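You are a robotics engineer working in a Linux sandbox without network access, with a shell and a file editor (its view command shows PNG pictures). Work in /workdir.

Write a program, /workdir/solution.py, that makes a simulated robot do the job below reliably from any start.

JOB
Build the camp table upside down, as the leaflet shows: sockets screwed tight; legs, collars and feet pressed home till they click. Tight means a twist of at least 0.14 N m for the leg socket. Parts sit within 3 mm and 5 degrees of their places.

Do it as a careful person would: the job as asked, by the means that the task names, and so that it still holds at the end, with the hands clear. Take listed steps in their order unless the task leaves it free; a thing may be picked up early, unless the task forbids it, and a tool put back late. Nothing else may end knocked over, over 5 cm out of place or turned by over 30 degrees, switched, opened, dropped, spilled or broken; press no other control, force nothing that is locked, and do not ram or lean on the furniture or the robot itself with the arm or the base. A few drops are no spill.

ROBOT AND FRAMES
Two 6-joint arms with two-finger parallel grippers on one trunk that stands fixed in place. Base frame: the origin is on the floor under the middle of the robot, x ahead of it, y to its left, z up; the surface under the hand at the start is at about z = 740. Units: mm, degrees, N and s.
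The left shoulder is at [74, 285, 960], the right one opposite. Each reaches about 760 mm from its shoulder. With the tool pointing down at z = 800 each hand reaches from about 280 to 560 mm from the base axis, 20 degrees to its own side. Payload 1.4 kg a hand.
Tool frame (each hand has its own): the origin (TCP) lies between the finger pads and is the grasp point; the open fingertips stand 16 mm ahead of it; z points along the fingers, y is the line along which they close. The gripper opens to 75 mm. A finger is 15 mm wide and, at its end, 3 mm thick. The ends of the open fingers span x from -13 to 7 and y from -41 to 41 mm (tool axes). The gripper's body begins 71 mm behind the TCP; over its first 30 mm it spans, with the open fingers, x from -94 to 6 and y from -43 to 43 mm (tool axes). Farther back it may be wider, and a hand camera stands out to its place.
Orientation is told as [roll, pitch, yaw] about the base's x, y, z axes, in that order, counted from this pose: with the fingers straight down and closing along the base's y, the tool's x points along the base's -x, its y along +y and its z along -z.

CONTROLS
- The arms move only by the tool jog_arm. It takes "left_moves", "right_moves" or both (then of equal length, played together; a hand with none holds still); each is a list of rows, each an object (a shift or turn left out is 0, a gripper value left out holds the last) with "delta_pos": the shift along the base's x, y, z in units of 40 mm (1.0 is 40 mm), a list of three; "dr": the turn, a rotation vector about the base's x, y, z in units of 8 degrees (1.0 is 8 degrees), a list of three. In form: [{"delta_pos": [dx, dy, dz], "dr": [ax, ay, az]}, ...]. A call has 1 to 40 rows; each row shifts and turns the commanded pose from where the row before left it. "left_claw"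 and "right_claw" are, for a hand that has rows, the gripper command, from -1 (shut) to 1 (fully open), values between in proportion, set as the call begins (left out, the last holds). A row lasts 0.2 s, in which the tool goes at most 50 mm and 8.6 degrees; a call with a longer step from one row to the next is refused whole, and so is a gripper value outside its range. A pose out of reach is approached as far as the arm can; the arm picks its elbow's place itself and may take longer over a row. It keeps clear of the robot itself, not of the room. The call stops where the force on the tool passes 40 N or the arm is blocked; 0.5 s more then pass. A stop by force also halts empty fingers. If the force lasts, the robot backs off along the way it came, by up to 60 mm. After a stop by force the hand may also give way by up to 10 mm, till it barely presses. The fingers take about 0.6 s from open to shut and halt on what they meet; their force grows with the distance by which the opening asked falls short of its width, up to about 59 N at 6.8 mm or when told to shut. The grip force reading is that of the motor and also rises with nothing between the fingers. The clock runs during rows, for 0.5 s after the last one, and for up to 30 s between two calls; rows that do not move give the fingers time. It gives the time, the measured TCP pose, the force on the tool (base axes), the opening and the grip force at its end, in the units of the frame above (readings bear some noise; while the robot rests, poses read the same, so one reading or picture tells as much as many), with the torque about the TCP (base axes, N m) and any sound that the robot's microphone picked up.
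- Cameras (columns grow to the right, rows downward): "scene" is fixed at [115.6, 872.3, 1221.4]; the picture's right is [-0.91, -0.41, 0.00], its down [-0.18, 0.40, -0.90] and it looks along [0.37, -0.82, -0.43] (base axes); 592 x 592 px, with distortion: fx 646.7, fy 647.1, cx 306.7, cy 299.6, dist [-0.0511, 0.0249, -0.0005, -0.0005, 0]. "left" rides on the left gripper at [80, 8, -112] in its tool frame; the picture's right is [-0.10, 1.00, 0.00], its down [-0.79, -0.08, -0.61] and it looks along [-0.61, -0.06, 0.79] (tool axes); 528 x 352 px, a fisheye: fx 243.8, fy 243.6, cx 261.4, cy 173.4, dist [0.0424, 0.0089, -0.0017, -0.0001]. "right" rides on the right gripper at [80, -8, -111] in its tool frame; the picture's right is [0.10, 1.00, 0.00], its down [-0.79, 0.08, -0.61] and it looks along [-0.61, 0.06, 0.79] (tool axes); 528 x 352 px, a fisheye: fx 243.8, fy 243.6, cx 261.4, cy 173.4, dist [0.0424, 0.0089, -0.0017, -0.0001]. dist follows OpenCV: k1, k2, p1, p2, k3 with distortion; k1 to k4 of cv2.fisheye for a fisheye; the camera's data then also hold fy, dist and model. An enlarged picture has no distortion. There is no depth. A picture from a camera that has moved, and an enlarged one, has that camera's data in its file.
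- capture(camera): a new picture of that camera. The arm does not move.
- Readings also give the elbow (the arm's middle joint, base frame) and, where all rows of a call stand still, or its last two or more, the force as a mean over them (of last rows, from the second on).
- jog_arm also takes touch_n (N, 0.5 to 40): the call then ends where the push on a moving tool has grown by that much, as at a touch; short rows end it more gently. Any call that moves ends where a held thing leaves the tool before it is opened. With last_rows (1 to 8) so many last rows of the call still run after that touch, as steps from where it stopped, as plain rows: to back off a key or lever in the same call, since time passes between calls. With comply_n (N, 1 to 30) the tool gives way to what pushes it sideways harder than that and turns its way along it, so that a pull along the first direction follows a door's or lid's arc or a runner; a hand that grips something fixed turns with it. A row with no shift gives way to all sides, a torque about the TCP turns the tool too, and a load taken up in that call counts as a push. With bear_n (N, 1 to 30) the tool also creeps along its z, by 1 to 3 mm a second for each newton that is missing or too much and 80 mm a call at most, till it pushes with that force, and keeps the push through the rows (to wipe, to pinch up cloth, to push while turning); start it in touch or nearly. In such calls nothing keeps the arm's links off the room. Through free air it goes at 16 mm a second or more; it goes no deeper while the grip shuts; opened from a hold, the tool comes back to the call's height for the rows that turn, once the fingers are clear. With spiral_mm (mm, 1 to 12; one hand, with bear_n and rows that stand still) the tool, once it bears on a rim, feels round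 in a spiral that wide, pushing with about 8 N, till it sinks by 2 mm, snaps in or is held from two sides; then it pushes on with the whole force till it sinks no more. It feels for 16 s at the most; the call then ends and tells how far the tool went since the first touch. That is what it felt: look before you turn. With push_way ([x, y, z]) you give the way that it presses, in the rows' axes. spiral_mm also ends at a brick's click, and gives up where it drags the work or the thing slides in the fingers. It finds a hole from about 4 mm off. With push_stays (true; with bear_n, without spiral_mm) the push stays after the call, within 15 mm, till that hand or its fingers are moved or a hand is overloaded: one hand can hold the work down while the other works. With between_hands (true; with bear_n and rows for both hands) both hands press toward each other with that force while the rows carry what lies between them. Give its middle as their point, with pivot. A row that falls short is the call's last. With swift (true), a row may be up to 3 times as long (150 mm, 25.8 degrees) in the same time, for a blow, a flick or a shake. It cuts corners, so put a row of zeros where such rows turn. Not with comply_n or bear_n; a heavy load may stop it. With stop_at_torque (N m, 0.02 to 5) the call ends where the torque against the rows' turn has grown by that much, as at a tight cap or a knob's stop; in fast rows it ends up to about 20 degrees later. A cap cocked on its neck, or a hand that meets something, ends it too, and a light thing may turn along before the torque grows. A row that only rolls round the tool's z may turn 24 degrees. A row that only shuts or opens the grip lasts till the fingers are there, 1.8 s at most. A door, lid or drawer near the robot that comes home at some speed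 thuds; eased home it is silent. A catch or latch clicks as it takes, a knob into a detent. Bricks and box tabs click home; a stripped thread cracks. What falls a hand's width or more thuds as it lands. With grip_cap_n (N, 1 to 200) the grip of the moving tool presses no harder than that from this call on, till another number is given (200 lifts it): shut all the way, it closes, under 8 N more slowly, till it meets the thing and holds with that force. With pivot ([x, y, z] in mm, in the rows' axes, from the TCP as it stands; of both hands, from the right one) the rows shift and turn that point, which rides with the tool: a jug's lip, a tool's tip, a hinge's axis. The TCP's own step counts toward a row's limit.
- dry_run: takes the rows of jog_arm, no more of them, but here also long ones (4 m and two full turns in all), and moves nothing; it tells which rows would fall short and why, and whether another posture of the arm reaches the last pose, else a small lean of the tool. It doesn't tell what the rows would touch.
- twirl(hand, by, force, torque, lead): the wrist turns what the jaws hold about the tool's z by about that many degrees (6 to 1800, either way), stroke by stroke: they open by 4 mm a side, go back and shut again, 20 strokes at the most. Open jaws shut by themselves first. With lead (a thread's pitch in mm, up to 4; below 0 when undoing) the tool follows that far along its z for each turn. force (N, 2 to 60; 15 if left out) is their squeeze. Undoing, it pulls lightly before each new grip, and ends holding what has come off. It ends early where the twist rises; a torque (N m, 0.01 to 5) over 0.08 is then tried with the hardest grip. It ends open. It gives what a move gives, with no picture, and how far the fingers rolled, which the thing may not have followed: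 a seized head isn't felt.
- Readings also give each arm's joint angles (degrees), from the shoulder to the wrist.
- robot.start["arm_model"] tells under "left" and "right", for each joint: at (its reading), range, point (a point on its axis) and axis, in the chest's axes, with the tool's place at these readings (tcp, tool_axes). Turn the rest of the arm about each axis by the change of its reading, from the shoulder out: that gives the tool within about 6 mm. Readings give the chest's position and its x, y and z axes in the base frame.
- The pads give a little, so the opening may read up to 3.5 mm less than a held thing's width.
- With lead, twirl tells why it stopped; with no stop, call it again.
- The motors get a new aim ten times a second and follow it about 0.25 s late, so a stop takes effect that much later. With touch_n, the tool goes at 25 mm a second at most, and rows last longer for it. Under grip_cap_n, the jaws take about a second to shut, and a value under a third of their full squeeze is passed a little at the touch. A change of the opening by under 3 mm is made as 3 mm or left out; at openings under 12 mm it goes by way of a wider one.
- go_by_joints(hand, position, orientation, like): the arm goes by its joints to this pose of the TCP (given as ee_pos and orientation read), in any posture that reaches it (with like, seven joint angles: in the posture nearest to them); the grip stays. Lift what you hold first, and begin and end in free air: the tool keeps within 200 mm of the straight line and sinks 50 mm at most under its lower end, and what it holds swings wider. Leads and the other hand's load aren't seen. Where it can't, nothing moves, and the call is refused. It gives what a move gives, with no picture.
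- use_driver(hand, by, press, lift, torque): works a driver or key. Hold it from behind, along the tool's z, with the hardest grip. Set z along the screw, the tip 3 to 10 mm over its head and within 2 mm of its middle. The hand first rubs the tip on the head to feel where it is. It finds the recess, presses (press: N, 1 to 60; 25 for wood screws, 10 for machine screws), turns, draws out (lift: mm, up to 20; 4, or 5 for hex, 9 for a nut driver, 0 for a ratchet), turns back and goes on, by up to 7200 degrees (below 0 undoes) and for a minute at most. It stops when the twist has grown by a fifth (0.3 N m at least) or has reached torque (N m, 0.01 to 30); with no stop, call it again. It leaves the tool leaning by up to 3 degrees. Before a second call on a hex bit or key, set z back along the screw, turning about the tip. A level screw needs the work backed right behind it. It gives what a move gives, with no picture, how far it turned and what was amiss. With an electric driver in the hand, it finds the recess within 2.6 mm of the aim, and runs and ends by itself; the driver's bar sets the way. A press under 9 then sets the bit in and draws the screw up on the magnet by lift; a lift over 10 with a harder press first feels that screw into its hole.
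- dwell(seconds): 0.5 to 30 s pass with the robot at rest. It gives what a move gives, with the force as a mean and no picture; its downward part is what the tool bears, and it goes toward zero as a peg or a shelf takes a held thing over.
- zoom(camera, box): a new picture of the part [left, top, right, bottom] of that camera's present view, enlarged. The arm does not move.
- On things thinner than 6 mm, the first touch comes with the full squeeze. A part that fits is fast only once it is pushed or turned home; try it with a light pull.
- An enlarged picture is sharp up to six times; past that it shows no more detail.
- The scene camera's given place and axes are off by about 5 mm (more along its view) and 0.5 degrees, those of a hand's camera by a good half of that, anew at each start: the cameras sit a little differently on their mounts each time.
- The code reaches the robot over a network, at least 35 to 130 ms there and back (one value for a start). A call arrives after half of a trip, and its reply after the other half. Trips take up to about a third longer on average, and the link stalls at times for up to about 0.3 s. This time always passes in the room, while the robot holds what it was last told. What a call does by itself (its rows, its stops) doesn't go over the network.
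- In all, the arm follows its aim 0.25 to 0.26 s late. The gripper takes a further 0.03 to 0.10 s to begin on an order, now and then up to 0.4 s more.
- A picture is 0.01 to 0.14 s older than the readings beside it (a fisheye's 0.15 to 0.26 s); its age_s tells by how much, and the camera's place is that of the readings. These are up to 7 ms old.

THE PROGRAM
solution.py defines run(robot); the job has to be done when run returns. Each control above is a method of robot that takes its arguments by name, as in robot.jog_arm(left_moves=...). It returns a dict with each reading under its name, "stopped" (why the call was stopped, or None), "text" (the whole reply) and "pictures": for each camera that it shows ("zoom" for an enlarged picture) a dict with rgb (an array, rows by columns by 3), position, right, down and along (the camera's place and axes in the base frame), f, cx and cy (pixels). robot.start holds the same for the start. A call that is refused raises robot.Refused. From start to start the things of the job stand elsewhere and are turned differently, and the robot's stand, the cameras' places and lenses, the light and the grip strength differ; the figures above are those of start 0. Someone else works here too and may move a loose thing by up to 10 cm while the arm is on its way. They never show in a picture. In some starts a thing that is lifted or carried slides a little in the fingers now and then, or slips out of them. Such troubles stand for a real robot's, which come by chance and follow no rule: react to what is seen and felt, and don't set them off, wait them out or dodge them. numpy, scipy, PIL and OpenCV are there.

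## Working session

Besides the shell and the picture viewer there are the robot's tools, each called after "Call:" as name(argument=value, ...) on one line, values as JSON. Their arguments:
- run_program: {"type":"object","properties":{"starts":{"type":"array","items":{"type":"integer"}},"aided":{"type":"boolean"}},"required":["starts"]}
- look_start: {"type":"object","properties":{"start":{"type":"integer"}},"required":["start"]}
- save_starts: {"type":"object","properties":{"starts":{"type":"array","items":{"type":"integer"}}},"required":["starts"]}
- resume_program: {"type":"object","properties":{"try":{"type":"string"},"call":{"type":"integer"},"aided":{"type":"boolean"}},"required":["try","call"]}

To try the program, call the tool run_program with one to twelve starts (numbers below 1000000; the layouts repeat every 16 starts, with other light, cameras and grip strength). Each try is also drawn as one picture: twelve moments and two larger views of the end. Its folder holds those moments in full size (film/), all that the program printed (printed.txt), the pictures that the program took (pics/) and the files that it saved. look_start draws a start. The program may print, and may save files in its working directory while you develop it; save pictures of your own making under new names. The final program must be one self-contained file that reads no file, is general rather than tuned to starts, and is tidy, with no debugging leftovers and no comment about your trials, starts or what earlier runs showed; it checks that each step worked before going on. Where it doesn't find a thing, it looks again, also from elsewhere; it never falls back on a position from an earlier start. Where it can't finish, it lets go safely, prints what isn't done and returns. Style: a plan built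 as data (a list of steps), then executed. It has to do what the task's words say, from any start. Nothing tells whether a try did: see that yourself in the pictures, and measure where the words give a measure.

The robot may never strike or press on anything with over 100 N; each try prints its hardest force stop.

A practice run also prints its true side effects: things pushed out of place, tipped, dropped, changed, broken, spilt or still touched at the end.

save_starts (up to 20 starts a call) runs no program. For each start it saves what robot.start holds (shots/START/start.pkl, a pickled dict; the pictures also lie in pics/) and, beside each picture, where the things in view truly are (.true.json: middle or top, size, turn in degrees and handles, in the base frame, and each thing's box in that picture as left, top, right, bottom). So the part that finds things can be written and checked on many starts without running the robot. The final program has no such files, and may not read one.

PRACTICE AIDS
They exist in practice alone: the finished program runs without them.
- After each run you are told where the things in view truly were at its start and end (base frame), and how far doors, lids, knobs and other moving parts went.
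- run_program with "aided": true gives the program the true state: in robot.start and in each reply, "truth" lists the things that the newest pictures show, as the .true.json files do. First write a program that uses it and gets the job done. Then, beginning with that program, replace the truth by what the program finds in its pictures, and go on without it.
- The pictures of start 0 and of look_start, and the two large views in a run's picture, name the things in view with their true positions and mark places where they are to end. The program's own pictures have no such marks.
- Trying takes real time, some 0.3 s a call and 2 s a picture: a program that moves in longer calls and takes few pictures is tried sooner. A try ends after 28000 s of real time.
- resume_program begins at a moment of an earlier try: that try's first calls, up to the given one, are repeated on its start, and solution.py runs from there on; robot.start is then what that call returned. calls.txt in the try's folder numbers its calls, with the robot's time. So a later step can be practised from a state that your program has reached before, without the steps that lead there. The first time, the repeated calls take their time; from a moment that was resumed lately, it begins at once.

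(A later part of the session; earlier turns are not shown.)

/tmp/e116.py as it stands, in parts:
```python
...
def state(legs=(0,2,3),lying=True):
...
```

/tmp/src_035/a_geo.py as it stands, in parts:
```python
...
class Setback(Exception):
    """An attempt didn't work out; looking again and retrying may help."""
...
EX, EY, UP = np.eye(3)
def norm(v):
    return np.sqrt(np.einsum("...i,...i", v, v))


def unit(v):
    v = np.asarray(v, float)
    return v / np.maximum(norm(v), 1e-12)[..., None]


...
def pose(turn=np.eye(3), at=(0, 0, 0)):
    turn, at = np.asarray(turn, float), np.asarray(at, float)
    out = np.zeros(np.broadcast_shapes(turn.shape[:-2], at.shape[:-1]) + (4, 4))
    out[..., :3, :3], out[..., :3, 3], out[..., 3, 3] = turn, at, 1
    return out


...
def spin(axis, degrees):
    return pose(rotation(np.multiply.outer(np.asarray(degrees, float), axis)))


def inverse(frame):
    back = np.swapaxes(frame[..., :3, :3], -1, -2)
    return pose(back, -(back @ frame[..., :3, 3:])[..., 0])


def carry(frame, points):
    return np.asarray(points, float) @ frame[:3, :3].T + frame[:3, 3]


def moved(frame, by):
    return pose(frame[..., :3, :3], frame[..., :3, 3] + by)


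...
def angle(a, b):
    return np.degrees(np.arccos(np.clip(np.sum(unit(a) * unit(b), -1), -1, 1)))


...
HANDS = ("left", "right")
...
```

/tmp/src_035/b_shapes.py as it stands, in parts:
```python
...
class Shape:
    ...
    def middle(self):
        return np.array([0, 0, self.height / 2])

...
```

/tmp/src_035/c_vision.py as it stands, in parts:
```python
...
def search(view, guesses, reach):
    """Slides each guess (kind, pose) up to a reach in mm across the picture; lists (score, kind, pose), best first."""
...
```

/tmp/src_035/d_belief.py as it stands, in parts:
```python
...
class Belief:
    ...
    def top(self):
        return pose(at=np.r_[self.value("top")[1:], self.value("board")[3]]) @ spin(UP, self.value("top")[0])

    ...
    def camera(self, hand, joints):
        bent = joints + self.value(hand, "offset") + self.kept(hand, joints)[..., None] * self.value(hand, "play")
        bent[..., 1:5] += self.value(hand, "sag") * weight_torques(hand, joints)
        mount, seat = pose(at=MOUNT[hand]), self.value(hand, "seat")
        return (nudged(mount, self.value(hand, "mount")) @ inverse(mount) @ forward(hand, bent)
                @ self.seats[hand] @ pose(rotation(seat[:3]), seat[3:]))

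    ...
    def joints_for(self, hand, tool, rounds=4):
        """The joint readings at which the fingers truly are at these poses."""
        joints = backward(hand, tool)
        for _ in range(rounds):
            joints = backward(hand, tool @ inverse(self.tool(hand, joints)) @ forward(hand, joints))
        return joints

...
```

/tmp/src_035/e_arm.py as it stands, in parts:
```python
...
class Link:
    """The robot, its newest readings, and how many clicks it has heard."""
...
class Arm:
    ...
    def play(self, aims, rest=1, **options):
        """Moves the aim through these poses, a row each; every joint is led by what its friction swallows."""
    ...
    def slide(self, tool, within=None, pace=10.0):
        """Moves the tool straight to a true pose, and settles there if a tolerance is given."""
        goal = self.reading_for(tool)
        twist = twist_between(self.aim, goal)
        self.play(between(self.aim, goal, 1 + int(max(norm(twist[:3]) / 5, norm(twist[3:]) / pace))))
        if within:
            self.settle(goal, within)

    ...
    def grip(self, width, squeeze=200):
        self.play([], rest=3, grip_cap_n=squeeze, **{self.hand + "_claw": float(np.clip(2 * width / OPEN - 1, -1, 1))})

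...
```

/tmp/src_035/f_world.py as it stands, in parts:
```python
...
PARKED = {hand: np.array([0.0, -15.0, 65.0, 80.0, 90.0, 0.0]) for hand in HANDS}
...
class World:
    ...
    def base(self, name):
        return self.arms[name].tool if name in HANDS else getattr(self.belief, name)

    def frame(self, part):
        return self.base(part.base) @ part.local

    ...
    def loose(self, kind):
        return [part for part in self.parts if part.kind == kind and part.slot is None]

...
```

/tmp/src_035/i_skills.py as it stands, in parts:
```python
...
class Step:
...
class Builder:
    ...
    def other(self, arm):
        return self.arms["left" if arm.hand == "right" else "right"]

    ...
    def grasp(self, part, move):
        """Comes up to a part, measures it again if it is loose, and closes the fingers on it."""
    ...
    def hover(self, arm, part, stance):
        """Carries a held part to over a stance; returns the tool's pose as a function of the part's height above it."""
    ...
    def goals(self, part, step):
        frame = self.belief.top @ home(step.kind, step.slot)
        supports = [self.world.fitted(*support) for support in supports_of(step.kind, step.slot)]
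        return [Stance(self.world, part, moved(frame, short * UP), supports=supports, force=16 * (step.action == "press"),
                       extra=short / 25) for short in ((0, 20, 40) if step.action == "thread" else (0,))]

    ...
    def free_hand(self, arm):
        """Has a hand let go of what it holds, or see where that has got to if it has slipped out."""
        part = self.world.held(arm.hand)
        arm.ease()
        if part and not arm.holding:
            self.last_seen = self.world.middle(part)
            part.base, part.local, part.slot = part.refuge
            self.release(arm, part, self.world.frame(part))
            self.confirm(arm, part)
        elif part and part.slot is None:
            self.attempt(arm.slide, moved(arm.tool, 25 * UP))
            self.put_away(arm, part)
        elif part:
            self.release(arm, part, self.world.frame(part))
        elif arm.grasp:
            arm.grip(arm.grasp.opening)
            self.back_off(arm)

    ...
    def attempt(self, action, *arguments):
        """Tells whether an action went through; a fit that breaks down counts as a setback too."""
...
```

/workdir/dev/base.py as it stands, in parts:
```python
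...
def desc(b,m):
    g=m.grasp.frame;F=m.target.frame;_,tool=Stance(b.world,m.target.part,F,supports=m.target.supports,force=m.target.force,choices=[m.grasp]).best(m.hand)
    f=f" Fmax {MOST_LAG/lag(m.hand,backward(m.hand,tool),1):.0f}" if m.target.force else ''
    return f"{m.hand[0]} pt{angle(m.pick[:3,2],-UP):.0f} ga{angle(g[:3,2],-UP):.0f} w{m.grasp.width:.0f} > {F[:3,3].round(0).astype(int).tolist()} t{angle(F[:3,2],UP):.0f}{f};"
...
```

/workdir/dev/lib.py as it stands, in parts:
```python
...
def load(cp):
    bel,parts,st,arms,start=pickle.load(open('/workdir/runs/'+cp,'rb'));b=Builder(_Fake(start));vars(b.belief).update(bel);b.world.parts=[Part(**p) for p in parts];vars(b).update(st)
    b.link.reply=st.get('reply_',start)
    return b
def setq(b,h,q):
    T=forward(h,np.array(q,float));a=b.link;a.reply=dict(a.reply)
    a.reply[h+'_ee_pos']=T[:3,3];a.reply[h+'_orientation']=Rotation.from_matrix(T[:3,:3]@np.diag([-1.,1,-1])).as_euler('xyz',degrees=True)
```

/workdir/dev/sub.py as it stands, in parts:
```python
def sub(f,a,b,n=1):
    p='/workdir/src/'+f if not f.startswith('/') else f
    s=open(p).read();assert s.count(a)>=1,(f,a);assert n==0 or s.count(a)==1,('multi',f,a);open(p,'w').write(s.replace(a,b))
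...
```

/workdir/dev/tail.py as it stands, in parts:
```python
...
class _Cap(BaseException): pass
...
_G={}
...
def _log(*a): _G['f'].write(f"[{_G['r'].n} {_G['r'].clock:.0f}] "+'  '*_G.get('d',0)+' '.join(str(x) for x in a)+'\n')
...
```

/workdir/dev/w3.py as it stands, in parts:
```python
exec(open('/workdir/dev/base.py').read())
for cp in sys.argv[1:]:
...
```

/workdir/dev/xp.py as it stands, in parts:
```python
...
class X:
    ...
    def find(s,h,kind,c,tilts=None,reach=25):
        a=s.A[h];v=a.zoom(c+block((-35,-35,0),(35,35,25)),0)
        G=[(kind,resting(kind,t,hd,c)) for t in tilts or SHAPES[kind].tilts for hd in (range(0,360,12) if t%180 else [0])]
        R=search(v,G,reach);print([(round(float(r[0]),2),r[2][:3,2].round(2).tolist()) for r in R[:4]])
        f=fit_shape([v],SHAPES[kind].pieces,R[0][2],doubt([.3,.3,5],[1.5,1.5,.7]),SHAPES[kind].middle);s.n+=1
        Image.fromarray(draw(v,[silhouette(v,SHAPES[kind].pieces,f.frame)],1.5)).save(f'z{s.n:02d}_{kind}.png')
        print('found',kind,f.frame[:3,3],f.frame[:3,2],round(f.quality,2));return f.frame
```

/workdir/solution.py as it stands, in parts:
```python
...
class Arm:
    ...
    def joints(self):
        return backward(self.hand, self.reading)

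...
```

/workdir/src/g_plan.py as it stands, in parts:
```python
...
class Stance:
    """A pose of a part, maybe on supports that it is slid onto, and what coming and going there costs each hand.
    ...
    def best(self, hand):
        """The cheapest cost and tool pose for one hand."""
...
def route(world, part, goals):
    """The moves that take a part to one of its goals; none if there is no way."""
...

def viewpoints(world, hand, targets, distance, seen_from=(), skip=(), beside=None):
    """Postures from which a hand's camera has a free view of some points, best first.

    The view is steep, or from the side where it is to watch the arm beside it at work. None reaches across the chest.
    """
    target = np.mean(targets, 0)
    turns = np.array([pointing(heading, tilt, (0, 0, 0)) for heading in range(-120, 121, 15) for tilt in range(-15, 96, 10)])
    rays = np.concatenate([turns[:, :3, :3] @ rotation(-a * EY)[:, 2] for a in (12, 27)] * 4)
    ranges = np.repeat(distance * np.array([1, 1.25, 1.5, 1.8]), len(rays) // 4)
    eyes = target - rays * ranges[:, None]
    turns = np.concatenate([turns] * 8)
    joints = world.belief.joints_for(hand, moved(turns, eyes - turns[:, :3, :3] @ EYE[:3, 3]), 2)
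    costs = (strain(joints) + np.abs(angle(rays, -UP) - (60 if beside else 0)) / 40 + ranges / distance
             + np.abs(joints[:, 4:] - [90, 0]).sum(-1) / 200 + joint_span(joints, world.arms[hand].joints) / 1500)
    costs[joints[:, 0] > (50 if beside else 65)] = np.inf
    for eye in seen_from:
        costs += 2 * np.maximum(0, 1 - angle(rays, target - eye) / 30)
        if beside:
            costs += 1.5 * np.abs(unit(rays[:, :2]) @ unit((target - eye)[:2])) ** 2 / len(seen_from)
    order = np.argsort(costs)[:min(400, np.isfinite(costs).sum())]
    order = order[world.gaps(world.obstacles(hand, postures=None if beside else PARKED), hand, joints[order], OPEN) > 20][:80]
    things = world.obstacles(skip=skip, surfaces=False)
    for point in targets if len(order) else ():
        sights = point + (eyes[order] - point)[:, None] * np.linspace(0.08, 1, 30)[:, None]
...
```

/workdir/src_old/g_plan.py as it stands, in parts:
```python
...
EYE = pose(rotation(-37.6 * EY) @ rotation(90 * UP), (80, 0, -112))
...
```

View /workdir/runs/036_start100/film.png

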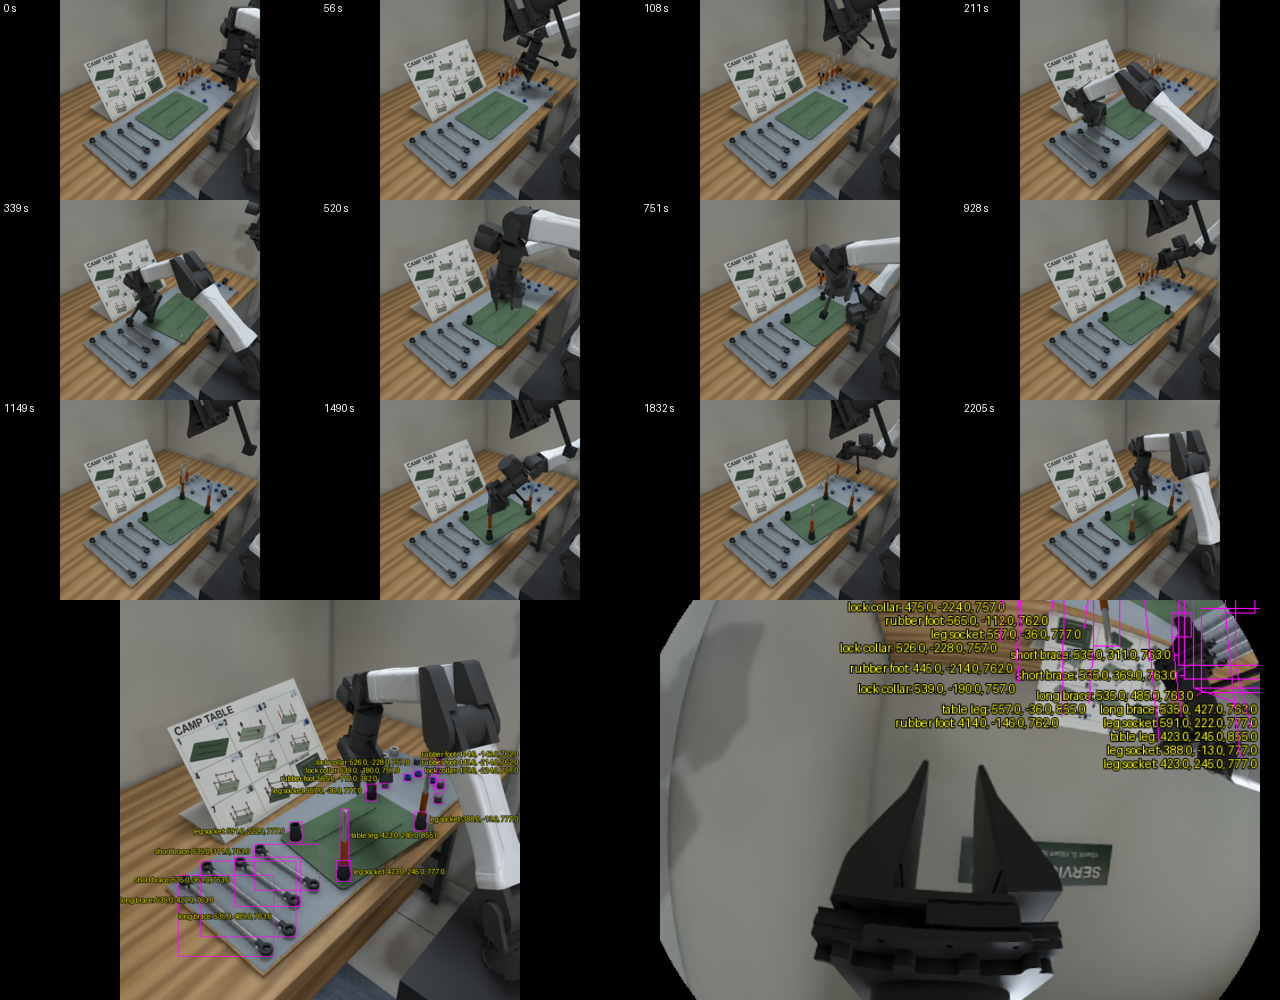

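```bash
cd /workdir; python - <<'E'
exec(open('/workdir/dev/sub.py').read())
sub('i_skills.py','''            if arm.grasp:
                self.attempt(self.free_hand, arm)
''','''            if arm.grasp and not self.attempt(self.free_hand, arm):
                self.world.whim += 1.5
''')
E
cat > dev/x_leg.py <<'E'

_place=Builder.place
def _place_x(self,arm,part,stance):
    if part.kind=='leg' and stance.supports and stance.supports[0].kind=='socket' and not _G.get('legs'):
        _G['legs']=1;_G['n0']=_G['r'].n
        _log('TEST drop')
        self.hover(arm,part,stance)
        d=(self.belief.top[:3,3]-stance.frame[:3,3])*(1,1,0)*0.7
        arm.slide(moved(arm.tool,d))
        foot=self.world.frame(part)[:3,3]
        T=pose(at=foot)@spin(unit(np.cross(UP,d)),14)@moved(arm.tool,-foot)
        try: arm.slide(moved(T,-35*UP))
        except Setback: arm.slide(moved(arm.tool,-35*UP))
        arm.grip(75);arm.play([],rest=4)
        arm.slide(moved(arm.tool,60*UP));arm.grip(0)
        raise Setback('test: dropped')
    return _place(self,arm,part,stance)
Builder.place=_place_x
_call=Link.call
def _call_x(self,*a,**k):
    if _G['r'].n>_G.get('n0',9999)+170: raise _Cap()
    return _call(self,*a,**k)
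Link.call=_call_x
E
python build.py dev 033_start100/cp04.pkl 5 x=dev/x_leg.py; W=170 dev/o 036_start100 912 945 all | grep -v -e ' obs ' -e '^ \[' | head -30
```

```text
['[767 1347] CHECKPOINT cp04 pics 192 cpu 185\n']
[912 1576] TEST drop
[912 1576] hover right <leg right None> S[615.4 215. 774.5]t0
[914 1581] measure_hold right <leg right None>
[915 1581] fit leg [610.2 210.6 925. ] tilt 0.3 q0.88 n125 moved [ 0.1 -0.2 0. -0.1 0.1 0.7]
[915 1581] = True
[921 1588] = <function Builder.hover.<locals>.above at 0x7f9b32a32de0>
[924 1594] . grip [525.4 120.2 893.5] lag [ 0.2 -0.1 0.4 1.9 0.6 -0. ] F [-0.7 -0.9 -0.6] Mz -0.04 w 29.7
[925 1596] . _place_x [525.4 120.2 893.5] lag [ 0.2 -0.1 0.4 1.9 0.6 -0. ] F [-0.5 0. 1.1] Mz 0.02 w 29.7
[926 1598] . grip [525.3 120.3 893.5] lag [ 0.2 -0.1 0.4 2. 0.5 -0. ] F [-0.2 0.5 0.1] Mz -0.02 w 10.7
[926 1598] place right <leg right None> S[615.4 215. 774.5]t0
[926 1598] hover right <leg right None> S[615.4 215. 774.5]t0
[930 1602] measure_hold right <leg right None>
[931 1602] fit leg [611.7 213.3 929.1] tilt 0.4 q0.62 n126 moved [-0.4 0.4 0. -0. -0. 0. ]
[931 1602] = True
[932 1603] . slide [611.4 212.8 924.5] lag [-0.5 0.5 -0.2 0.4 -1.2 0.7] F [ 4.8 5.7 -1.7] Mz 0.03 w 10.7
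[932 1603] = <function Builder.hover.<locals>.above at 0x7f9b32a32f20>
[932 1603] gauge right <leg right None> [<socket top 1>]
[935 1607] fit socket [615.4 216.6 798. ] tilt 0.0 q0.83 n119 moved [ 0. -0. -0. 0.2 0.5 1.7]
[935 1607] fit leg [617.3 214.6 806.4] tilt 1.2 q0.77 n120 moved [ 0.8 0.3 -0.1 -0.4 -0.3 -2.7]
[935 1607] sd [ 4. 11.9 14.9 15.7 5. 11.4] eyes [-354. 106. 179.]
[938 1611] fit socket [615.4 216.6 798.1] tilt 0.0 q0.84 n118 moved [ 0. -0. -0. 0.3 0.8 1.6]
[938 1611] fit socket [615.8 215.4 796.9] tilt 0.0 q0.87 n143 moved [ 0. -0. -0. 0.7 -0.4 0.4]
[938 1611] fit leg [614.8 215. 809. ] tilt 1.2 q0.78 n226 moved [ 0.7 -0.1 -0.3 -2.6 0. -0. ]
[938 1611] sd [ 1.9 2.2 14.7 2.6 2.4 6.8] eyes [-352. 106. 176.] [-124. 236. 99.]
[938 1611] = [[ 0.1 -0. ]
[943 1617] seek [614.2 213.7 911.2] [[615.1 215.8 796.5]] 6 [[ 0.1 -0. ]
[944 1618] . seek [614.2 214. 911.6] lag [-0.1 0.1 -0.2 0. -0.2 -3.9] F [-6.3 -5.6 1.9] Mz 0.01 w 10.7
[945 1619] . seek [613.4 214.7 911.5] lag [-0.8 0.8 -0.1 -0.1 -2. -9.7] F [-3.6 -3.5 1.5] Mz 0.05 w 10.7
```

Call:
resume_program(try="033_start100", call=767)

```text
start 100: the program ran to its end; ended at 1613 s after 185 calls; force stops 0; side effects: ct leg is still touched; picture: runs/037_start100/film.png
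truly, at the start (base frame, mm): long brace middle [535.0, 485.0, 763.0], turned 0.0 degrees; short brace middle [535.0, 369.0, 763.0], turned 0.0 degrees; long brace middle [535.0, 427.0, 763.0], turned 0.0 degrees; short brace middle [535.0, 311.0, 763.0], turned 0.0 degrees; leg socket middle [354.0, -143.0, 754.0], turned -86.0 degrees; table leg middle [650.0, -112.0, 831.0], turned -90.0 degrees; lock collar middle [468.0, -89.0, 757.0], turned -134.0 degrees; rubber foot middle [565.0, -112.0, 762.0], turned -90.0 degrees; leg socket middle [491.0, -355.0, 754.0], turned 163.0 degrees; table leg middle [650.0, -169.0, 831.0], turned -90.0 degrees; lock collar middle [539.0, -190.0, 757.0], turned -96.0 degrees; rubber foot middle [419.0, -293.0, 762.0], turned -172.0 degrees; leg socket middle [696.0, -374.0, 754.0], turned -107.0 degrees; table leg middle [650.0, -226.0, 831.0], turned -90.0 degrees; lock collar middle [526.0, -228.0, 757.0], turned 9.0 degrees; rubber foot middle [565.0, -226.0, 762.0], turned -90.0 degrees
truly, at the end (base frame, mm): long brace middle [535.0, 485.0, 763.0], turned 0.0 degrees; short brace middle [535.0, 369.0, 763.0], turned 0.0 degrees; long brace middle [535.0, 427.0, 763.0], turned 0.0 degrees; short brace middle [535.0, 311.0, 763.0], turned 0.0 degrees; leg socket middle [599.0, 228.0, 777.0], turned -125.0 degrees; table leg middle [602.0, 223.0, 877.0], turned -167.0 degrees; lock collar middle [476.0, -224.0, 757.0], turned -152.0 degrees; rubber foot middle [565.0, -112.0, 762.0], turned -90.0 degrees; leg socket middle [562.0, -30.0, 777.0], turned 179.0 degrees; table leg middle [650.0, -169.0, 831.0], turned -90.0 degrees; lock collar middle [539.0, -190.0, 757.0], turned -96.0 degrees; rubber foot middle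 [419.0, -293.0, 762.0], turned -172.0 degrees; leg socket middle [393.0, -5.0, 777.0], turned 98.0 degrees; table leg middle [562.0, -30.0, 856.0], turned -81.0 degrees; lock collar middle [526.0, -228.0, 757.0], turned 9.0 degrees; rubber foot middle [414.0, -146.0, 762.0], turned -84.0 degrees
```

```bash
cd /workdir; W=170 dev/o 037_start100 781 | grep -v -e ' sd ' -e '^ \[' | head -90; ls runs/037_start100/dbg | tr '\n' ' '
```

```text
[781 1372] TEST drop
[786 1378] fit leg [613.7 213.8 965.2] tilt 0.8 q0.64 n112 moved [-0.2 -0. -0. 0.1 -0.1 -1.5]
[793 1391] SETBACK test: dropped
[793 1391] FAILED _perform2 leg/1 test: dropped
[793 1391] recover
[793 1391] free_hand left
[797 1396] confirm left <leg top 1>
[800 1400] remeasure left <leg top 1>
[801 1400] refit leg [618.5 218.7 857.6] tilt 0.3 q0.10 v1.0 moved [ -0.3 -0. -50. 0.6 1.6 3. ]
[803 1403] remeasure left <leg top 1>
[804 1403] refit leg [617.8 217.4 856.7] tilt 0.1 q0.09 v1.0 moved [ -0.1 -0.1 -50. -0. 0.5 2.1]
[804 1403] SETBACK a leg isn't where it should be
[804 1403] FAILED g left a leg isn't where it should be
[806 1406] survey {'socket': 4, 'leg': 4, 'long brace': 2, 'short brace': 2, 'collar': 4, 'foot': 4}
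[808 1408] identify [520.9 53.6 754.7] ['leg'] -> leg [511.5 52. 764.7] tilt 90 q0.55
[808 1408] identify [540.5 108. 754.7] ['leg'] -> leg [511.7 52.2 764.7] tilt 90 q0.59
[811 1420] identify [511.7 52.2 764.7] ['leg'] -> leg [508. 41.4 764.7] tilt 90 q0.40
[811 1420] identify [524.4 76.9 754.6] ['leg'] -> leg [511.6 51. 764.7] tilt 90 q0.55
[811 1420] CHECKPOINT cp01 pics 12 cpu 16
[811 1420] perform leg/1
[811 1420] press leg/1
[811 1420] deliver leg/1
[811 1420] route leg [511.7 52.2 764.7] [M(right ga60- w12 [ 12.1 0. 104. ] S[ 658.2 -237.1 750.6]t0) M(right ga50+ w16 [-7.3 0. 85.1] S[ 660.9 -123.2 750.6]t0) M(left ga
[811 1420] shift_aside <leg top None> M(right ga60- w12 [ 12.1 0. 104. ] S[ 658.2 -237.1 750.6]t0)
[811 1420] grasp <leg top None> M(right ga60- w12 [ 12.1 0. 104. ] S[ 658.2 -237.1 750.6]t0)
[814 1429] remeasure right <leg top None>
[815 1429] refit leg [511.5 53.4 764. ] tilt 90.6 q0.85 v1.0 moved [ 0.5 -0.2 0.3 0.1 1.3 -0.7]
[821 1437] place right <leg right None> S[ 658.2 -237.1 750.6]t0
[824 1446] fit leg [ 653.2 -248.4 891.4] tilt 0.7 q0.70 n128 moved [ 0.1 -0. -0. -0.3 -1.2 0.9]
[827 1449] gauge right <leg right None> [<cup board None>]
[830 1453] fit cup [ 657.2 -237. 774.2] tilt 0.0 q0.52 n65 moved [ 0. -0. -0. -1.1 0. 1.4]
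[830 1453] fit leg [ 659.5 -236.9 783.1] tilt 0.8 q0.99 n113 moved [ 0.6 0.3 -0.1 2.3 -0.8 -1.7]
[833 1457] fit cup [ 657.4 -237.2 774.1] tilt 0.0 q0.51 n65 moved [ 0. -0. -0. -1. -0.1 1.3]
[833 1457] fit cup [ 654.4 -234.3 775.1] tilt 0.0 q0.79 n85 moved [ 0. 0. -0. -4. 2.8 2.3]
[833 1457] fit leg [ 658.8 -235.5 783.6] tilt 0.4 q1.00 n217 moved [ 0.4 -0. -0.8 1.5 0.7 -1.3]
[836 1463] fit cup [ 657.6 -237.3 773.9] tilt 0.0 q0.51 n64 moved [ 0. -0. 0. -0.7 -0.3 1.1]
[836 1463] fit cup [ 654.5 -234.4 775. ] tilt 0.0 q0.79 n84 moved [ 0. 0. -0. -3.8 2.6 2.2]
[836 1463] fit cup [ 655.6 -236.2 774.5] tilt 0.0 q0.63 n66 moved [ 0. 0. -0. -2.6 0.8 1.7]
[836 1463] fit leg [ 658.1 -235.1 784. ] tilt 0.4 q1.00 n324 moved [ 0.2 -0. 0.1 1. 0.9 -1.2]
[839 1467] seek [ 653.3 -247.4 877.4] [[ 658.3 -237. 772.8]] 6 [[ 0.1 -0.1]
[845 1473] lower [ 653.3 -247.4 855.4] -1
[850 1480] route leg [ 658.3 -237. 830.8] [M(right ga50+ w16 [-7.3 0. 85.1] S[ 660.9 -123.1 750.8]t0) M(left ga80+ w12 [ -5.9 0. 152. ] S[618. 215.6 774.8]t0)] 2s
[850 1480] shift_aside <leg board None> M(right ga50+ w16 [-7.3 0. 85.1] S[ 660.9 -123.1 750.8]t0)
[850 1480] grasp <leg board None> M(right ga50+ w16 [-7.3 0. 85.1] S[ 660.9 -123.1 750.8]t0)
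[854 1495] remeasure right <leg board None>
[855 1495] refit leg [ 661.1 -237.6 831.2] tilt 0.2 q0.62 v1.0 moved [-0. -0.2 0. 2.8 -0.7 0.4]
[861 1503] place right <leg right None> S[ 660.9 -123.1 750.8]t0
[864 1507] fit leg [ 650.7 -124.6 869.8] tilt 0.9 q0.78 n122 moved [ 0.3 0.6 0. -0. 0.2 -1.6]
[866 1509] gauge right <leg right None> [<cup board None>]
[870 1514] fit cup [ 659.2 -121.8 775.7] tilt 0.0 q0.63 n77 moved [ 0. 0. -0. -1.7 1.3 2.9]
[870 1514] fit cup [ 656.7 -124.1 774.8] tilt 0.0 q0.62 n63 moved [-0. -0. -0. -4.2 -1.1 1.9]
[870 1514] fit leg [ 657.5 -122.2 787.3] tilt 0.2 q0.98 n259 moved [ 0.1 -0.3 1.3 -1.9 -0.2 1.5]
[874 1519] seek [ 655.9 -124. 858.8] [[ 660.9 -123.1 772.9]] 6 [[ 0. -0.]
[879 1524] lower [ 655.9 -124. 836.8] -1
[884 1530] route leg [ 660.9 -123.1 830.9] [M(left ga80+ w12 [ -5.9 0. 152. ] S[618.1 215.5 774.9]t0)] 3s
[884 1530] grasp <leg board None> M(left ga80+ w12 [ -5.9 0. 152. ] S[618.1 215.5 774.9]t0)
[888 1544] remeasure left <leg board None>
[889 1544] refit leg [ 663.3 -125.1 830.7] tilt 0.2 q0.57 v0.6 moved [ 0.2 0. -0.1 2.4 -2. -0.2]
[897 1554] place left <leg left None> S[618.1 215.5 774.9]t0
[900 1558] fit leg [612.8 211.3 960.8] tilt 1.0 q0.66 n113 moved [-0.1 -0.6 -0. 0.2 -0.1 -0.4]
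[901 1560] gauge left <leg left None> [<socket top 1>]
[902 1560] fit leg [613. 211.6 963.6] tilt 0.3 q0.66 n115 moved [ 0.2 -0.2 0. -0. 0.1 -0. ]
[906 1565] seek [613.1 211.5 949. ] [[618.1 215.5 796.9]] 6 [[3. 0.]
[921 1580] gauge left <leg left None> [<socket top 1>]
[922 1580] fit leg [612.8 212.3 961.1] tilt 0.3 q0.66 n115 moved [ 0.2 -0. 0. -0. 0. 0. ]
[926 1586] seek [613.2 211.5 949. ] [[618.1 215.5 796.9]] 6 [[3. 0.]
[941 1601] gauge left <leg left None> [<socket top 1>]
[942 1601] fit leg [613.2 211.2 960.9] tilt 0.4 q0.67 n116 moved [-0. 0. 0. -0. 0. -0.2]
[946 1607] seek [613.2 211.5 949.2] [[618.1 215.5 796.9]] 6 [[3. 0.]
[952 1613] CAPPED
[952 1613] END pics 36 cpu 40
0771_obs.jpg 0772_refit_leg.jpg 0785_obs.jpg 0786_measure_hold_leg_1_0.jpg 0798_obs.jpg 0801_refit_leg.jpg 0804_refit_leg.jpg 0808_id_leg.jpg 0811_id_leg.jpg 0815_refit_leg.jpg 0824_measure_hold_leg_2_0.jpg 0830_anchored_cup_3_0.jpg 0830_gauge_leg_4_0.jpg 0833_anchored_cup_5_0.jpg 0833_anchored_cup_6_0.jpg 0833_gauge_leg_7_0.jpg 0833_gauge_leg_7_1.jpg 0836_anchored_cup_10_0.jpg 0836_anchored_cup_8_0.jpg 0836_anchored_cup_9_0.jpg 0836_gauge_leg_11_0.jpg 0836_gauge_leg_11_1.jpg 0836_gauge_leg_11_2.jpg 0855_refit_leg.jpg 0864_measure_hold_leg_12_0.jpg 0870_anchored_cup_13_0.jpg 0870_anchored_cup_14_0.jpg 0870_gauge_leg_15_0.jpg 0870_gauge_leg_15_1.jpg 0888_obs.jpg 0889_refit_leg.jpg 0899_obs.jpg 0900_measure_hold_leg_16_0.jpg 0902_measure_hold_leg_17_0.jpg 0922_measure_hold_leg_18_0.jpg 0942_measure_hold_leg_19_0.jpg 
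```

```bash
cd /workdir; cat > /tmp/v1.py <<'E'
exec(open('/workdir/dev/base.py').read())
import inspect
src=open('/workdir/src/g_plan.py').read();src=src[src.index('def viewpoints'):]
for yaw,xy in((None,None),(5.4,(479.5+11,138.5-11))):
  b=load('033_start100/cp04.pkl');W=b.world
  if yaw: b.belief.state[b.belief.slots['top']]=[yaw,*xy]
  for h in HANDS: setq(b,h,PARKED[h])
  p=min(W.loose('leg'),key=lambda p:-W.middle(p)[1]);G=b.goals(p,Step('leg',1,'press'));m=route(W,p,G)[-1];print(desc(b,m))
  arm=b.arms[m.hand];_,tool=Stance(W,p,G[0].frame,supports=G[0].supports,force=16,choices=[m.grasp]).best(m.hand)
  setq(b,m.hand,b.belief.joints_for(m.hand,moved(tool,G[0].rise*UP)));p.base,p.local=m.hand,inverse(m.grasp.frame)
  mouth=W.mouth(G[0].supports[0]);loc=carry(inverse(EYE),carry(inverse(arm.tool),[mouth,W.frame(p)[:3,3]]));print('own view angles',np.degrees(np.arctan2(loc[:,:2],loc[:,2:])))
  for lim in(50,55,60,65,70,99):
    exec(src.replace('(50 if beside',f'({lim} if beside'))
    V=viewpoints(W,b.other(arm).hand,[mouth],230,[],[p,*G[0].supports],arm)
    print(lim,len(V),[(q.round().astype(int).tolist(),int(norm(b.belief.camera('right',q)[:3,3]-mouth)),int(angle(mouth-b.belief.camera('right',q)[:3,3],-UP))) for q in V[:3]])
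E
OMP_NUM_THREADS=1 python /tmp/v1.py; grep -h -i -B1 -A1 "lean\|against" runs/033_start85/out.txt | cut -c1-400 | head -12; for r in runs/034_*; do echo $r $(awk '/\] +gauge /{g=$0;getline; if($0 ~ /measure_hold/) n++} END{print n+0}' $r/out.txt); done
```

```text
l pt80 ga80 w12 > [615, 218, 775] t0 Fmax 13;
own view angles [[ -0.   -66.96]
 [  0.   -63.07]]
50 0 []
55 1 [([55, 44, 110, -37, 111, 12], 345, 92)]
60 3 [([55, 44, 110, -37, 111, 12], 345, 92), ([57, 27, 116, -15, 110, 17], 414, 82), ([59, 37, 127, -45, 114, 14], 414, 92)]
65 5 [([55, 44, 110, -37, 111, 12], 345, 92), ([57, 27, 116, -15, 110, 17], 414, 82), ([61, 29, 134, -55, 118, 10], 413, 87)]
70 5 [([55, 44, 110, -37, 111, 12], 345, 92), ([57, 27, 116, -15, 110, 17], 414, 82), ([61, 29, 134, -55, 118, 10], 413, 87)]
99 5 [([55, 44, 110, -37, 111, 12], 345, 92), ([57, 27, 116, -15, 110, 17], 414, 82), ([61, 29, 134, -55, 118, 10], 413, 87)]
l pt80 ga80 w12 > [563, 265, 775] t0 Fmax 15;
own view angles [[ -0.   -66.96]
 [  0.   -63.07]]
50 12 [([42, 36, 69, 42, 78, -15], 414, 62), ([42, 33, 66, 38, 76, -13], 413, 57), ([44, 49, 48, 40, 77, -11], 344, 57)]
55 29 [([51, 46, 71, 8, 93, 4], 287, 67), ([52, 33, 88, 4, 94, 5], 344, 67), ([52, 41, 93, -19, 94, 4], 287, 77)]
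60 35 [([51, 46, 71, 8, 93, 4], 287, 67), ([52, 33, 88, 4, 94, 5], 344, 67), ([52, 41, 93, -19, 94, 4], 287, 77)]
65 45 [([51, 46, 71, 8, 93, 4], 287, 67), ([52, 33, 88, 4, 94, 5], 344, 67), ([52, 41, 93, -19, 94, 4], 287, 77)]
70 49 [([51, 46, 71, 8, 93, 4], 287, 67), ([52, 33, 88, 4, 94, 5], 344, 67), ([52, 41, 93, -19, 94, 4], 287, 77)]
99 51 [([51, 46, 71, 8, 93, 4], 287, 67), ([52, 33, 88, 4, 94, 5], 344, 67), ([52, 41, 93, -19, 94, 4], 287, 77)]
[410 760]           . follow [  31.3   -9.5 1132.1] lag [  24.   -14.5  -74.7   48.5   58.9 -200.3] F [ 0.3 -0.3 -0.8] Mz -0.06 w 44.3 right hand out of reach, approached as far as the arm can: row 8 (row 8: the arm would meet the robot's body; short by 21.0 mm and 5.0 degrees)
[411 761]           . settle [  38.4   -1.9 1107.7] lag [  19.4  -11.9  -64.7   41.7   50.3 -175.9] F [0.1 1.7 1.9] Mz -0.01 w 44.3 right hand out of reach, approached as far as the arm can: row 2 (row 2: the arm would meet the robot's body; short by 7.0 mm and 3.0 degrees) the right forearm leant on something, up to 4 N
[412 762]           . settle [  38.2   -1.9 1107.6] lag [  13.6   -8.3  -45.3   29.4   35.2 -123. ] F [1.1 1.7 1.2] Mz 0.02 w 44.3 right hand out of reach, approached as far as the arm can: row 1 (row 1: the arm would meet the robot's body; short by 18.0 mm and 7.0 degrees)
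--
[414 764]           . settle [  32.1  -13.1 1139.4] lag [ -48.3   30.3  153.1 -101.3 -117.   414.8] F [1.  0.  0.2] Mz -0.07 w 44.1 right hand out of reach, approached as far as the arm can: row 2 (row 2: the arm would meet the robot's body; short by 7.0 mm and 2.0 degrees)
[415 766]           . follow [  53.7   13.4 1053.6] lag [  19.2   -9.1  -34.8   50.8  -24.6 -123.8] F [0.1 0.4 0.9] Mz 0.03 w 44.3 right hand out of reach, approached as far as the arm can: row 5 (row 5: the arm would meet the robot's body; short by 22.0 mm and 6.0 degrees) the right forearm leant on something, up to 4 N
[416 767]           . settle [  53.7   13.4 1053.6] lag [  19.2   -9.1  -34.8   50.8  -24.6 -123.8] F [-0.1 -0.4  1.1] Mz 0.03 w 44.3 right hand out of reach, approached as far as the arm can: row 1 (row 1: the arm would meet the robot's body; short by 23.0 mm and 7.0 degrees)
--
[419 769]           . settle [  39.9   19.  1080.4] lag [ -40.7   20.2   74.4 -108.4   54.4  269.9] F [-0.6 -2.5 -1.6] Mz 0.0 w 44.3 right hand out of reach, approached as far as the arm can: row 2 (row 2: the arm would meet the robot's body; short by 16.0 mm and 5.0 degrees)
[420 771]           . follow [  44.3   21.9 1071.7] lag [  21.8  -15.3  -50.9   36.3   26.  -140.4] F [-0.5  0.5  2.1] Mz -0.01 w 44.3 right hand out of reach, approached as far as the arm can: row 2 (row 2: the arm would meet the robot's body; short by 13.0 mm and 7.0 degrees) the right forearm leant on something, up to 8 N
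[421 772]           . settle [  46.2   23.2 1067.3] lag [  20.6  -14.9  -48.8   34.4   24.5 -136. ] F [0.  2.4 3.6] Mz 0.03 w 44.3 right hand out of reach, approached as far as the arm can: row 1 (row 1: the arm would meet the robot's body; short by 11.0 mm and 5.0 degrees) the right forearm leant on something, up to 6 N
[422 772]           . settle [  46.2   23.3 1067.1] lag [ 14.4 -10.4 -34.1  24.1  17.  -95. ] F [0.6 2.  1.8] Mz 0.02 w 44.3 right hand out of reach, approached as far as the arm can: row 1 (row 1: the arm would meet the robot's body; short by 18.0 mm and 8.0 degrees) the right wrist leant on something, up to 4 N
runs/034_start101 0
runs/034_start104 0
runs/034_start107 0
runs/034_start109 0
runs/034_start124 0
runs/034_start86 0
runs/034_start89 0
runs/034_start90 0
runs/034_start93 0
runs/034_start94 0
runs/034_start95 0
runs/034_start96 0
```

```bash
cd /workdir; python - <<'E'
import glob,re,numpy as np
for f in sorted(glob.glob('runs/03[0-4]*/out.txt')):
    d=f[:-8];L=open(f).read().split('\n')
    lean=[(int(re.match(r'\[(\d+)',l)[1]),l[l.find(' w '):][:150]) for l in L if re.search(r'lean|pressed on the robot|own body',l) and l.startswith('[')]
    try: J=[l.split() for l in open(d+'/jog.txt')]
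    except: continue
    hi=[(int(j[0]),j[1],[round(float(x)) for x in j[-6:]]) for j in J if float(j[-6])>50 and j[2] in('follow',)]
    if lean:
        n=lean[0][0];print(d[5:],'LEAN',lean[0],[(int(j[0]),j[1],j[2],[round(float(x)) for x in j[-6:]]) for j in J if n-1<=int(j[0])<=n])
    print(d[5:],len(hi),'max J1',max([h[2][0] for h in hi],default=0),end='; ')
E
```

```text
030_start44 0 max J1 0; 030_start45 0 max J1 0; 030_start46 0 max J1 0; 030_start47 0 max J1 0; 030_start48 0 max J1 0; 030_start49 0 max J1 0; 030_start50 0 max J1 0; 030_start51 0 max J1 0; 030_start52 0 max J1 0; 030_start53 LEAN (338, " w 44.2 right hand out of reach, approached as far as the arm can: row 5 (row 5: the arm can't take that pose from this posture; short by 41.0 mm and ") [(337, 'right', 'call', [92, -13, 85, 56, 132, 45]), (338, 'right', 'call', [78, 14, 14, 83, 109, 31])]
030_start53 0 max J1 0; 030_start54 0 max J1 0; 030_start55 0 max J1 0; 031_start56 0 max J1 0; 031_start57 0 max J1 0; 031_start58 0 max J1 0; 031_start59 LEAN (353, " w 44.2 left hand out of reach, approached as far as the arm can: row 3 (row 3: the arm would meet the robot's body; short by 28.0 mm and 5.0 degrees)") [(352, 'left', 'call', [93, -6, 67, 87, 128, 31]), (353, 'left', 'call', [98, 0, 76, 83, 134, 51])]
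031_start59 0 max J1 0; 031_start60 0 max J1 0; 031_start61 0 max J1 0; 031_start62 0 max J1 0; 031_start63 0 max J1 0; 031_start64 0 max J1 0; 031_start65 0 max J1 0; 031_start66 0 max J1 0; 031_start67 0 max J1 0; 032_start68 0 max J1 0; 032_start69 0 max J1 0; 032_start70 0 max J1 0; 032_start71 0 max J1 0; 032_start72 0 max J1 0; 032_start73 0 max J1 0; 032_start74 0 max J1 0; 032_start75 LEAN (374, " w 44.0 left hand out of reach, approached as far as the arm can: row 1 (row 1: the arm would meet the robot's body; short by 7.0 mm and 0.0 degrees) ") [(373, 'left', 'call', [98, -4, 72, 88, 136, 49]), (374, 'left', 'call', [99, -6, 79, 81, 137, 50])]
032_start75 0 max J1 0; 032_start76 0 max J1 0; 032_start77 0 max J1 0; 032_start78 0 max J1 0; 032_start79 0 max J1 0; 033_start100 0 max J1 0; 033_start108 0 max J1 0; 033_start80 0 max J1 0; 033_start81 0 max J1 0; 033_start82 0 max J1 0; 033_start83 0 max J1 0; 033_start84 0 max J1 0; 033_start85 LEAN (411, " w 44.3 right hand out of reach, approached as far as the arm can: row 2 (row 2: the arm would meet the robot's body; short by 7.0 mm and 3.0 degrees)") [(410, 'right', 'call', [97, -4, 73, 83, 94, 7]), (411, 'right', 'call', [98, -9, 85, 72, 102, 16])]
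033_start85 0 max J1 0; 033_start87 0 max J1 0; 033_start88 0 max J1 0; 033_start91 0 max J1 0; 033_start92 0 max J1 0; 034_start101 0 max J1 0; 034_start104 0 max J1 0; 034_start107 0 max J1 0; 034_start109 0 max J1 0; 034_start124 0 max J1 0; 034_start86 0 max J1 0; 034_start89 0 max J1 0; 034_start90 0 max J1 0; 034_start93 0 max J1 0; 034_start94 0 max J1 0; 034_start95 0 max J1 0; 034_start96 0 max J1 0; 
```

```bash
cd /workdir; python - <<'E'
import glob,re,numpy as np
tot=[]
for f in sorted(glob.glob('runs/03[0-4]*/out.txt')):
    d=f[:-8];L=open(f).read().split('\n')
    J={int(j[0]):j for j in (l.split() for l in open(d+'/jog.txt'))}
    ing=False;hits=[]
    for l in L:
        m=re.match(r'\[(\d+) \d+\] +(\S+) ?(\S*)',l)
        if not m: continue
        n=int(m[1])
        if m[2]=='gauge': ing=m[3][0]
        elif m[2] in('seek','measure_hold','hover','FAILED'): ing=False
        elif m[2]=='obs' and ing and m[3] in('l','r') and m[3]!=ing:
            k=max(k for k in J if k<=n and J[k][1][0]==m[3]);tot.append(float(J[k][-6]))
        if 'hand out of reach' in l and n in J and (not hits or n>hits[-1][0]+30): hits.append((n,round(float(J[n][-6])),bool(ing),re.search(r'\(row \d+: ([^;]*)',l)[1]))
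    if hits: print(d[5:],hits)
print(np.histogram(tot,[-150,30,40,50,55,60,65,70,80,150]))
E
```

```text
030_start46 [(896, 69, False, 'joint 4 at its end (1 is at the shoulder)')]
030_start53 [(330, 51, True, 'the arm would meet the other arm')]
031_start59 [(348, 99, True, "the arm would meet the robot's body"), (379, 96, True, 'the arm would meet the other arm')]
032_start75 [(364, 100, True, "the arm would meet the robot's body"), (407, 80, True, 'the arm would meet the other arm')]
032_start77 [(374, 61, True, 'the arm would meet the other arm')]
033_start85 [(405, 71, True, 'the arm would meet the other arm'), (450, 89, False, 'the arm would meet the other arm')]
034_start109 [(378, 57, False, 'the arm would meet the other arm')]
(array([659, 305, 323,  99,  62,  38,  27,  36,  30]), array([-150,   30,   40,   50,   55,   60,   65,   70,   80,  150]))
```

```bash
cd /workdir; python - <<'E'
exec(open('/workdir/dev/sub.py').read())
sub('g_plan.py','''    costs[joints[:, 0] > (50 if beside else 65)] = np.inf
''','''    costs += np.where(joints[:, 0] > 65, np.inf, np.maximum(0, joints[:, 0] - 50) / 40)
''')
E
python dev/lint.py; python build.py; diff /tmp/solution_035.py solution.py
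C="033_start100/cp04.pkl 034_start101/cp04.pkl 034_start124/cp04.pkl 033_start87/cp04.pkl 033_start82/cp04.pkl 034_start89/cp04.pkl 034_start86/cp04.pkl"
(SRC=/tmp/src_035 N=8 OMP_NUM_THREADS=1 timeout 200 python dev/w3.py $C > /tmp/wa.txt 2>&1 &); N=8 OMP_NUM_THREADS=1 timeout 200 python dev/w3.py $C > /tmp/wb.txt 2>&1; sleep 2; diff <(sed 's/ [0-9]*s$//' /tmp/wa.txt) <(sed 's/ [0-9]*s$//' /tmp/wb.txt); cat /tmp/wb.txt | cut -c1-130
```

```text
unused ['run']
no attr set()
unused methods ['screw', 'thread']
lines 2624 long []
1473c1473,1476
<     """A spread of pinches in which the fingers have a line of contact and touch nothing else."""
---
>     """A spread of pinches in which the fingers have a line of contact and touch nothing else.
> 
>     A leg also has flat ones, whose fingertips clear a surface that it lies on.
>     """
1478c1481,1485
<     for (low, high, width), tilt in itertools.product(shape.bands, range(-140, 141, 10)):
---
>     ways = [(tilt, (2, 6, 9.5), 0.0) for tilt in range(-140, 141, 10)]
>     for tilt in [side * tilt for side in (-1, 1) for tilt in range(50, 121, 10) if shape.long]:
>         slant = math.radians(abs(tilt))
>         ways.append((tilt, [16 - (5.3 - 7 * abs(math.cos(slant))) / math.sin(slant)], 0.8))
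>     for (low, high, width), (tilt, depths, extra) in itertools.product(shape.bands, ways):
1482c1489
<         tools = np.array([pointing(0, tilt, (0, 0, height)) @ shift(z=-depth) for height in heights for depth in (2, 6, 9.5)])
---
>         tools = np.array([pointing(0, tilt, (0, 0, height)) @ shift(z=-depth) for height in heights for depth in depths])
1494c1501
<                 found.append(Grasp(tools[k], width, width + 14, 4 / contact[k] + 1.5 * unseen))
---
>                 found.append(Grasp(tools[k], width, width + 14, 4 / contact[k] + 1.5 * unseen + extra))
1692c1699,1700
<             yield Stance(world, part, frame, supports=supports, spare=3, choices=choices)
---
>             may_roll = part.kind == "leg" and not supports
>             yield Stance(world, part, frame, supports=supports, extra=1.5 * may_roll, spare=3, choices=choices)
1850c1858
<     costs[joints[:, 0] > (50 if beside else 65)] = np.inf
---
>     costs += np.where(joints[:, 0] > 65, np.inf, np.maximum(0, joints[:, 0] - 50) / 40)
2556,2557c2564,2565
<             if arm.grasp:
<                 self.attempt(self.free_hand, arm)
---
>             if arm.grasp and not self.attempt(self.free_hand, arm):
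>                 self.world.whim += 1.5
== 033_start100/cp04.pkl {'socket': 4, 'leg': 4, 'long brace': 2, 'short brace': 2, 'collar': 4, 'foot': 4}
    final leg [ 661. -123.  831.] l pt80 ga80 w12 > [615, 218, 775] t0 Fmax 13;
    final leg [ 660. -180.  831.] r pt50 ga50 w16 > [447, 244, 775] t0 Fmax 9;
== 034_start101/cp04.pkl {'socket': 4, 'leg': 4, 'long brace': 2, 'short brace': 2, 'collar': 4, 'foot': 4}
    final leg [551.  -6. 831.] l pt40 ga40 w12 > [354, 350, 775] t0 Fmax 40;
    final leg [ 552. -177.  831.] r pt20 ga20 w12 > [313, 93, 775] t0 Fmax 24;
== 034_start124/cp04.pkl {'socket': 4, 'leg': 4, 'long brace': 2, 'short brace': 2, 'collar': 4, 'foot': 4}
    aside foot [ 567. -246.  764.] r pt40 ga40 w23 > [500, -305, 752] t0; open 37 q [  8.  42. 103.  -3. 101.  11.] gap [8.79] 2s
    aside foot [ 364. -100.  753.] r pt40 ga40 w23 > [591, -357, 752] t0; open 37 q [ 37.  24. 143. -24. 100.  11.] gap [7.89] 3s
    final socket [513. -19. 773.] l pt50 ga50 w24 > [438, 93, 758] t0;
    final leg [ 654. -257.  832.] r pt40 ga40 w16 > [438, 93, 776] t0 Fmax 14;
    final leg [ 654. -428.  832.] r pt50 ga50 w16 > [414, -166, 776] t0 Fmax 26;
== 033_start87/cp04.pkl {'socket': 4, 'leg': 4, 'long brace': 2, 'short brace': 2, 'collar': 4, 'foot': 4}
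    final leg [ 647. -276.  831.] r pt50 ga50 w16 > [616, 49, 775] t0 Fmax 9;
    final leg [ 646. -333.  831.] r pt40 ga40 w12 > [564, -206, 775] t0 Fmax 15;
    final leg [ 644. -390.  831.] r pt40 ga40 w16 > [449, 83, 775] t0 Fmax 15;
    final leg [ 642. -447.  831.] r pt40 ga40 w16 > [397, -172, 775] t0 Fmax 21;
== 033_start82/cp04.pkl {'socket': 4, 'leg': 4, 'long brace': 2, 'short brace': 2, 'collar': 4, 'foot': 4}
    final leg [ 649. -209.  832.] r pt60 ga60 w16 > [605, 108, 776] t0 Fmax 8;
    final leg [ 649. -266.  832.] r pt40 ga40 w16 > [551, -146, 776] t0 Fmax 15;
    final leg [ 649. -323.  832.] r pt40 ga40 w16 > [439, 144, 776] t0 Fmax 13;
    final leg [ 649. -380.  832.] r pt40 ga40 w16 > [385, -110, 776] t0 Fmax 21;
== 034_start89/cp04.pkl {'socket': 4, 'leg': 4, 'long brace': 2, 'short brace': 2, 'collar': 4, 'foot': 4}
    final leg [ 493. -107.  834.] l pt40 ga40 w16 > [496, 244, 778] t0 Fmax 23;
    final leg [ 494. -164.  834.] r pt20 ga20 w12 > [448, -12, 778] t0 Fmax 23;
    final leg [ 494. -221.  834.] l pt60 ga60 w16 > [329, 275, 778] t0 Fmax 35;
    final leg [ 494. -278.  834.] r pt10 ga10 w12 > [281, 19, 778] t0 Fmax 37;
== 034_start86/cp04.pkl {'socket': 4, 'leg': 4, 'long brace': 2, 'short brace': 2, 'collar': 4, 'foot': 4}
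    final leg [ 602. -166.  832.] l pt70 ga70 w16 > [597, 166, 776] t0 Fmax 13;
    final leg [ 602. -223.  832.] r pt30 ga30 w12 > [544, -88, 776] t0 Fmax 17;
    final leg [ 602. -280.  832.] r pt40 ga40 w16 > [430, 201, 776] t0 Fmax 12;
    final leg [ 601. -337.  832.] r pt30 ga30 w12 > [378, -54, 776] t0 Fmax 24;
```

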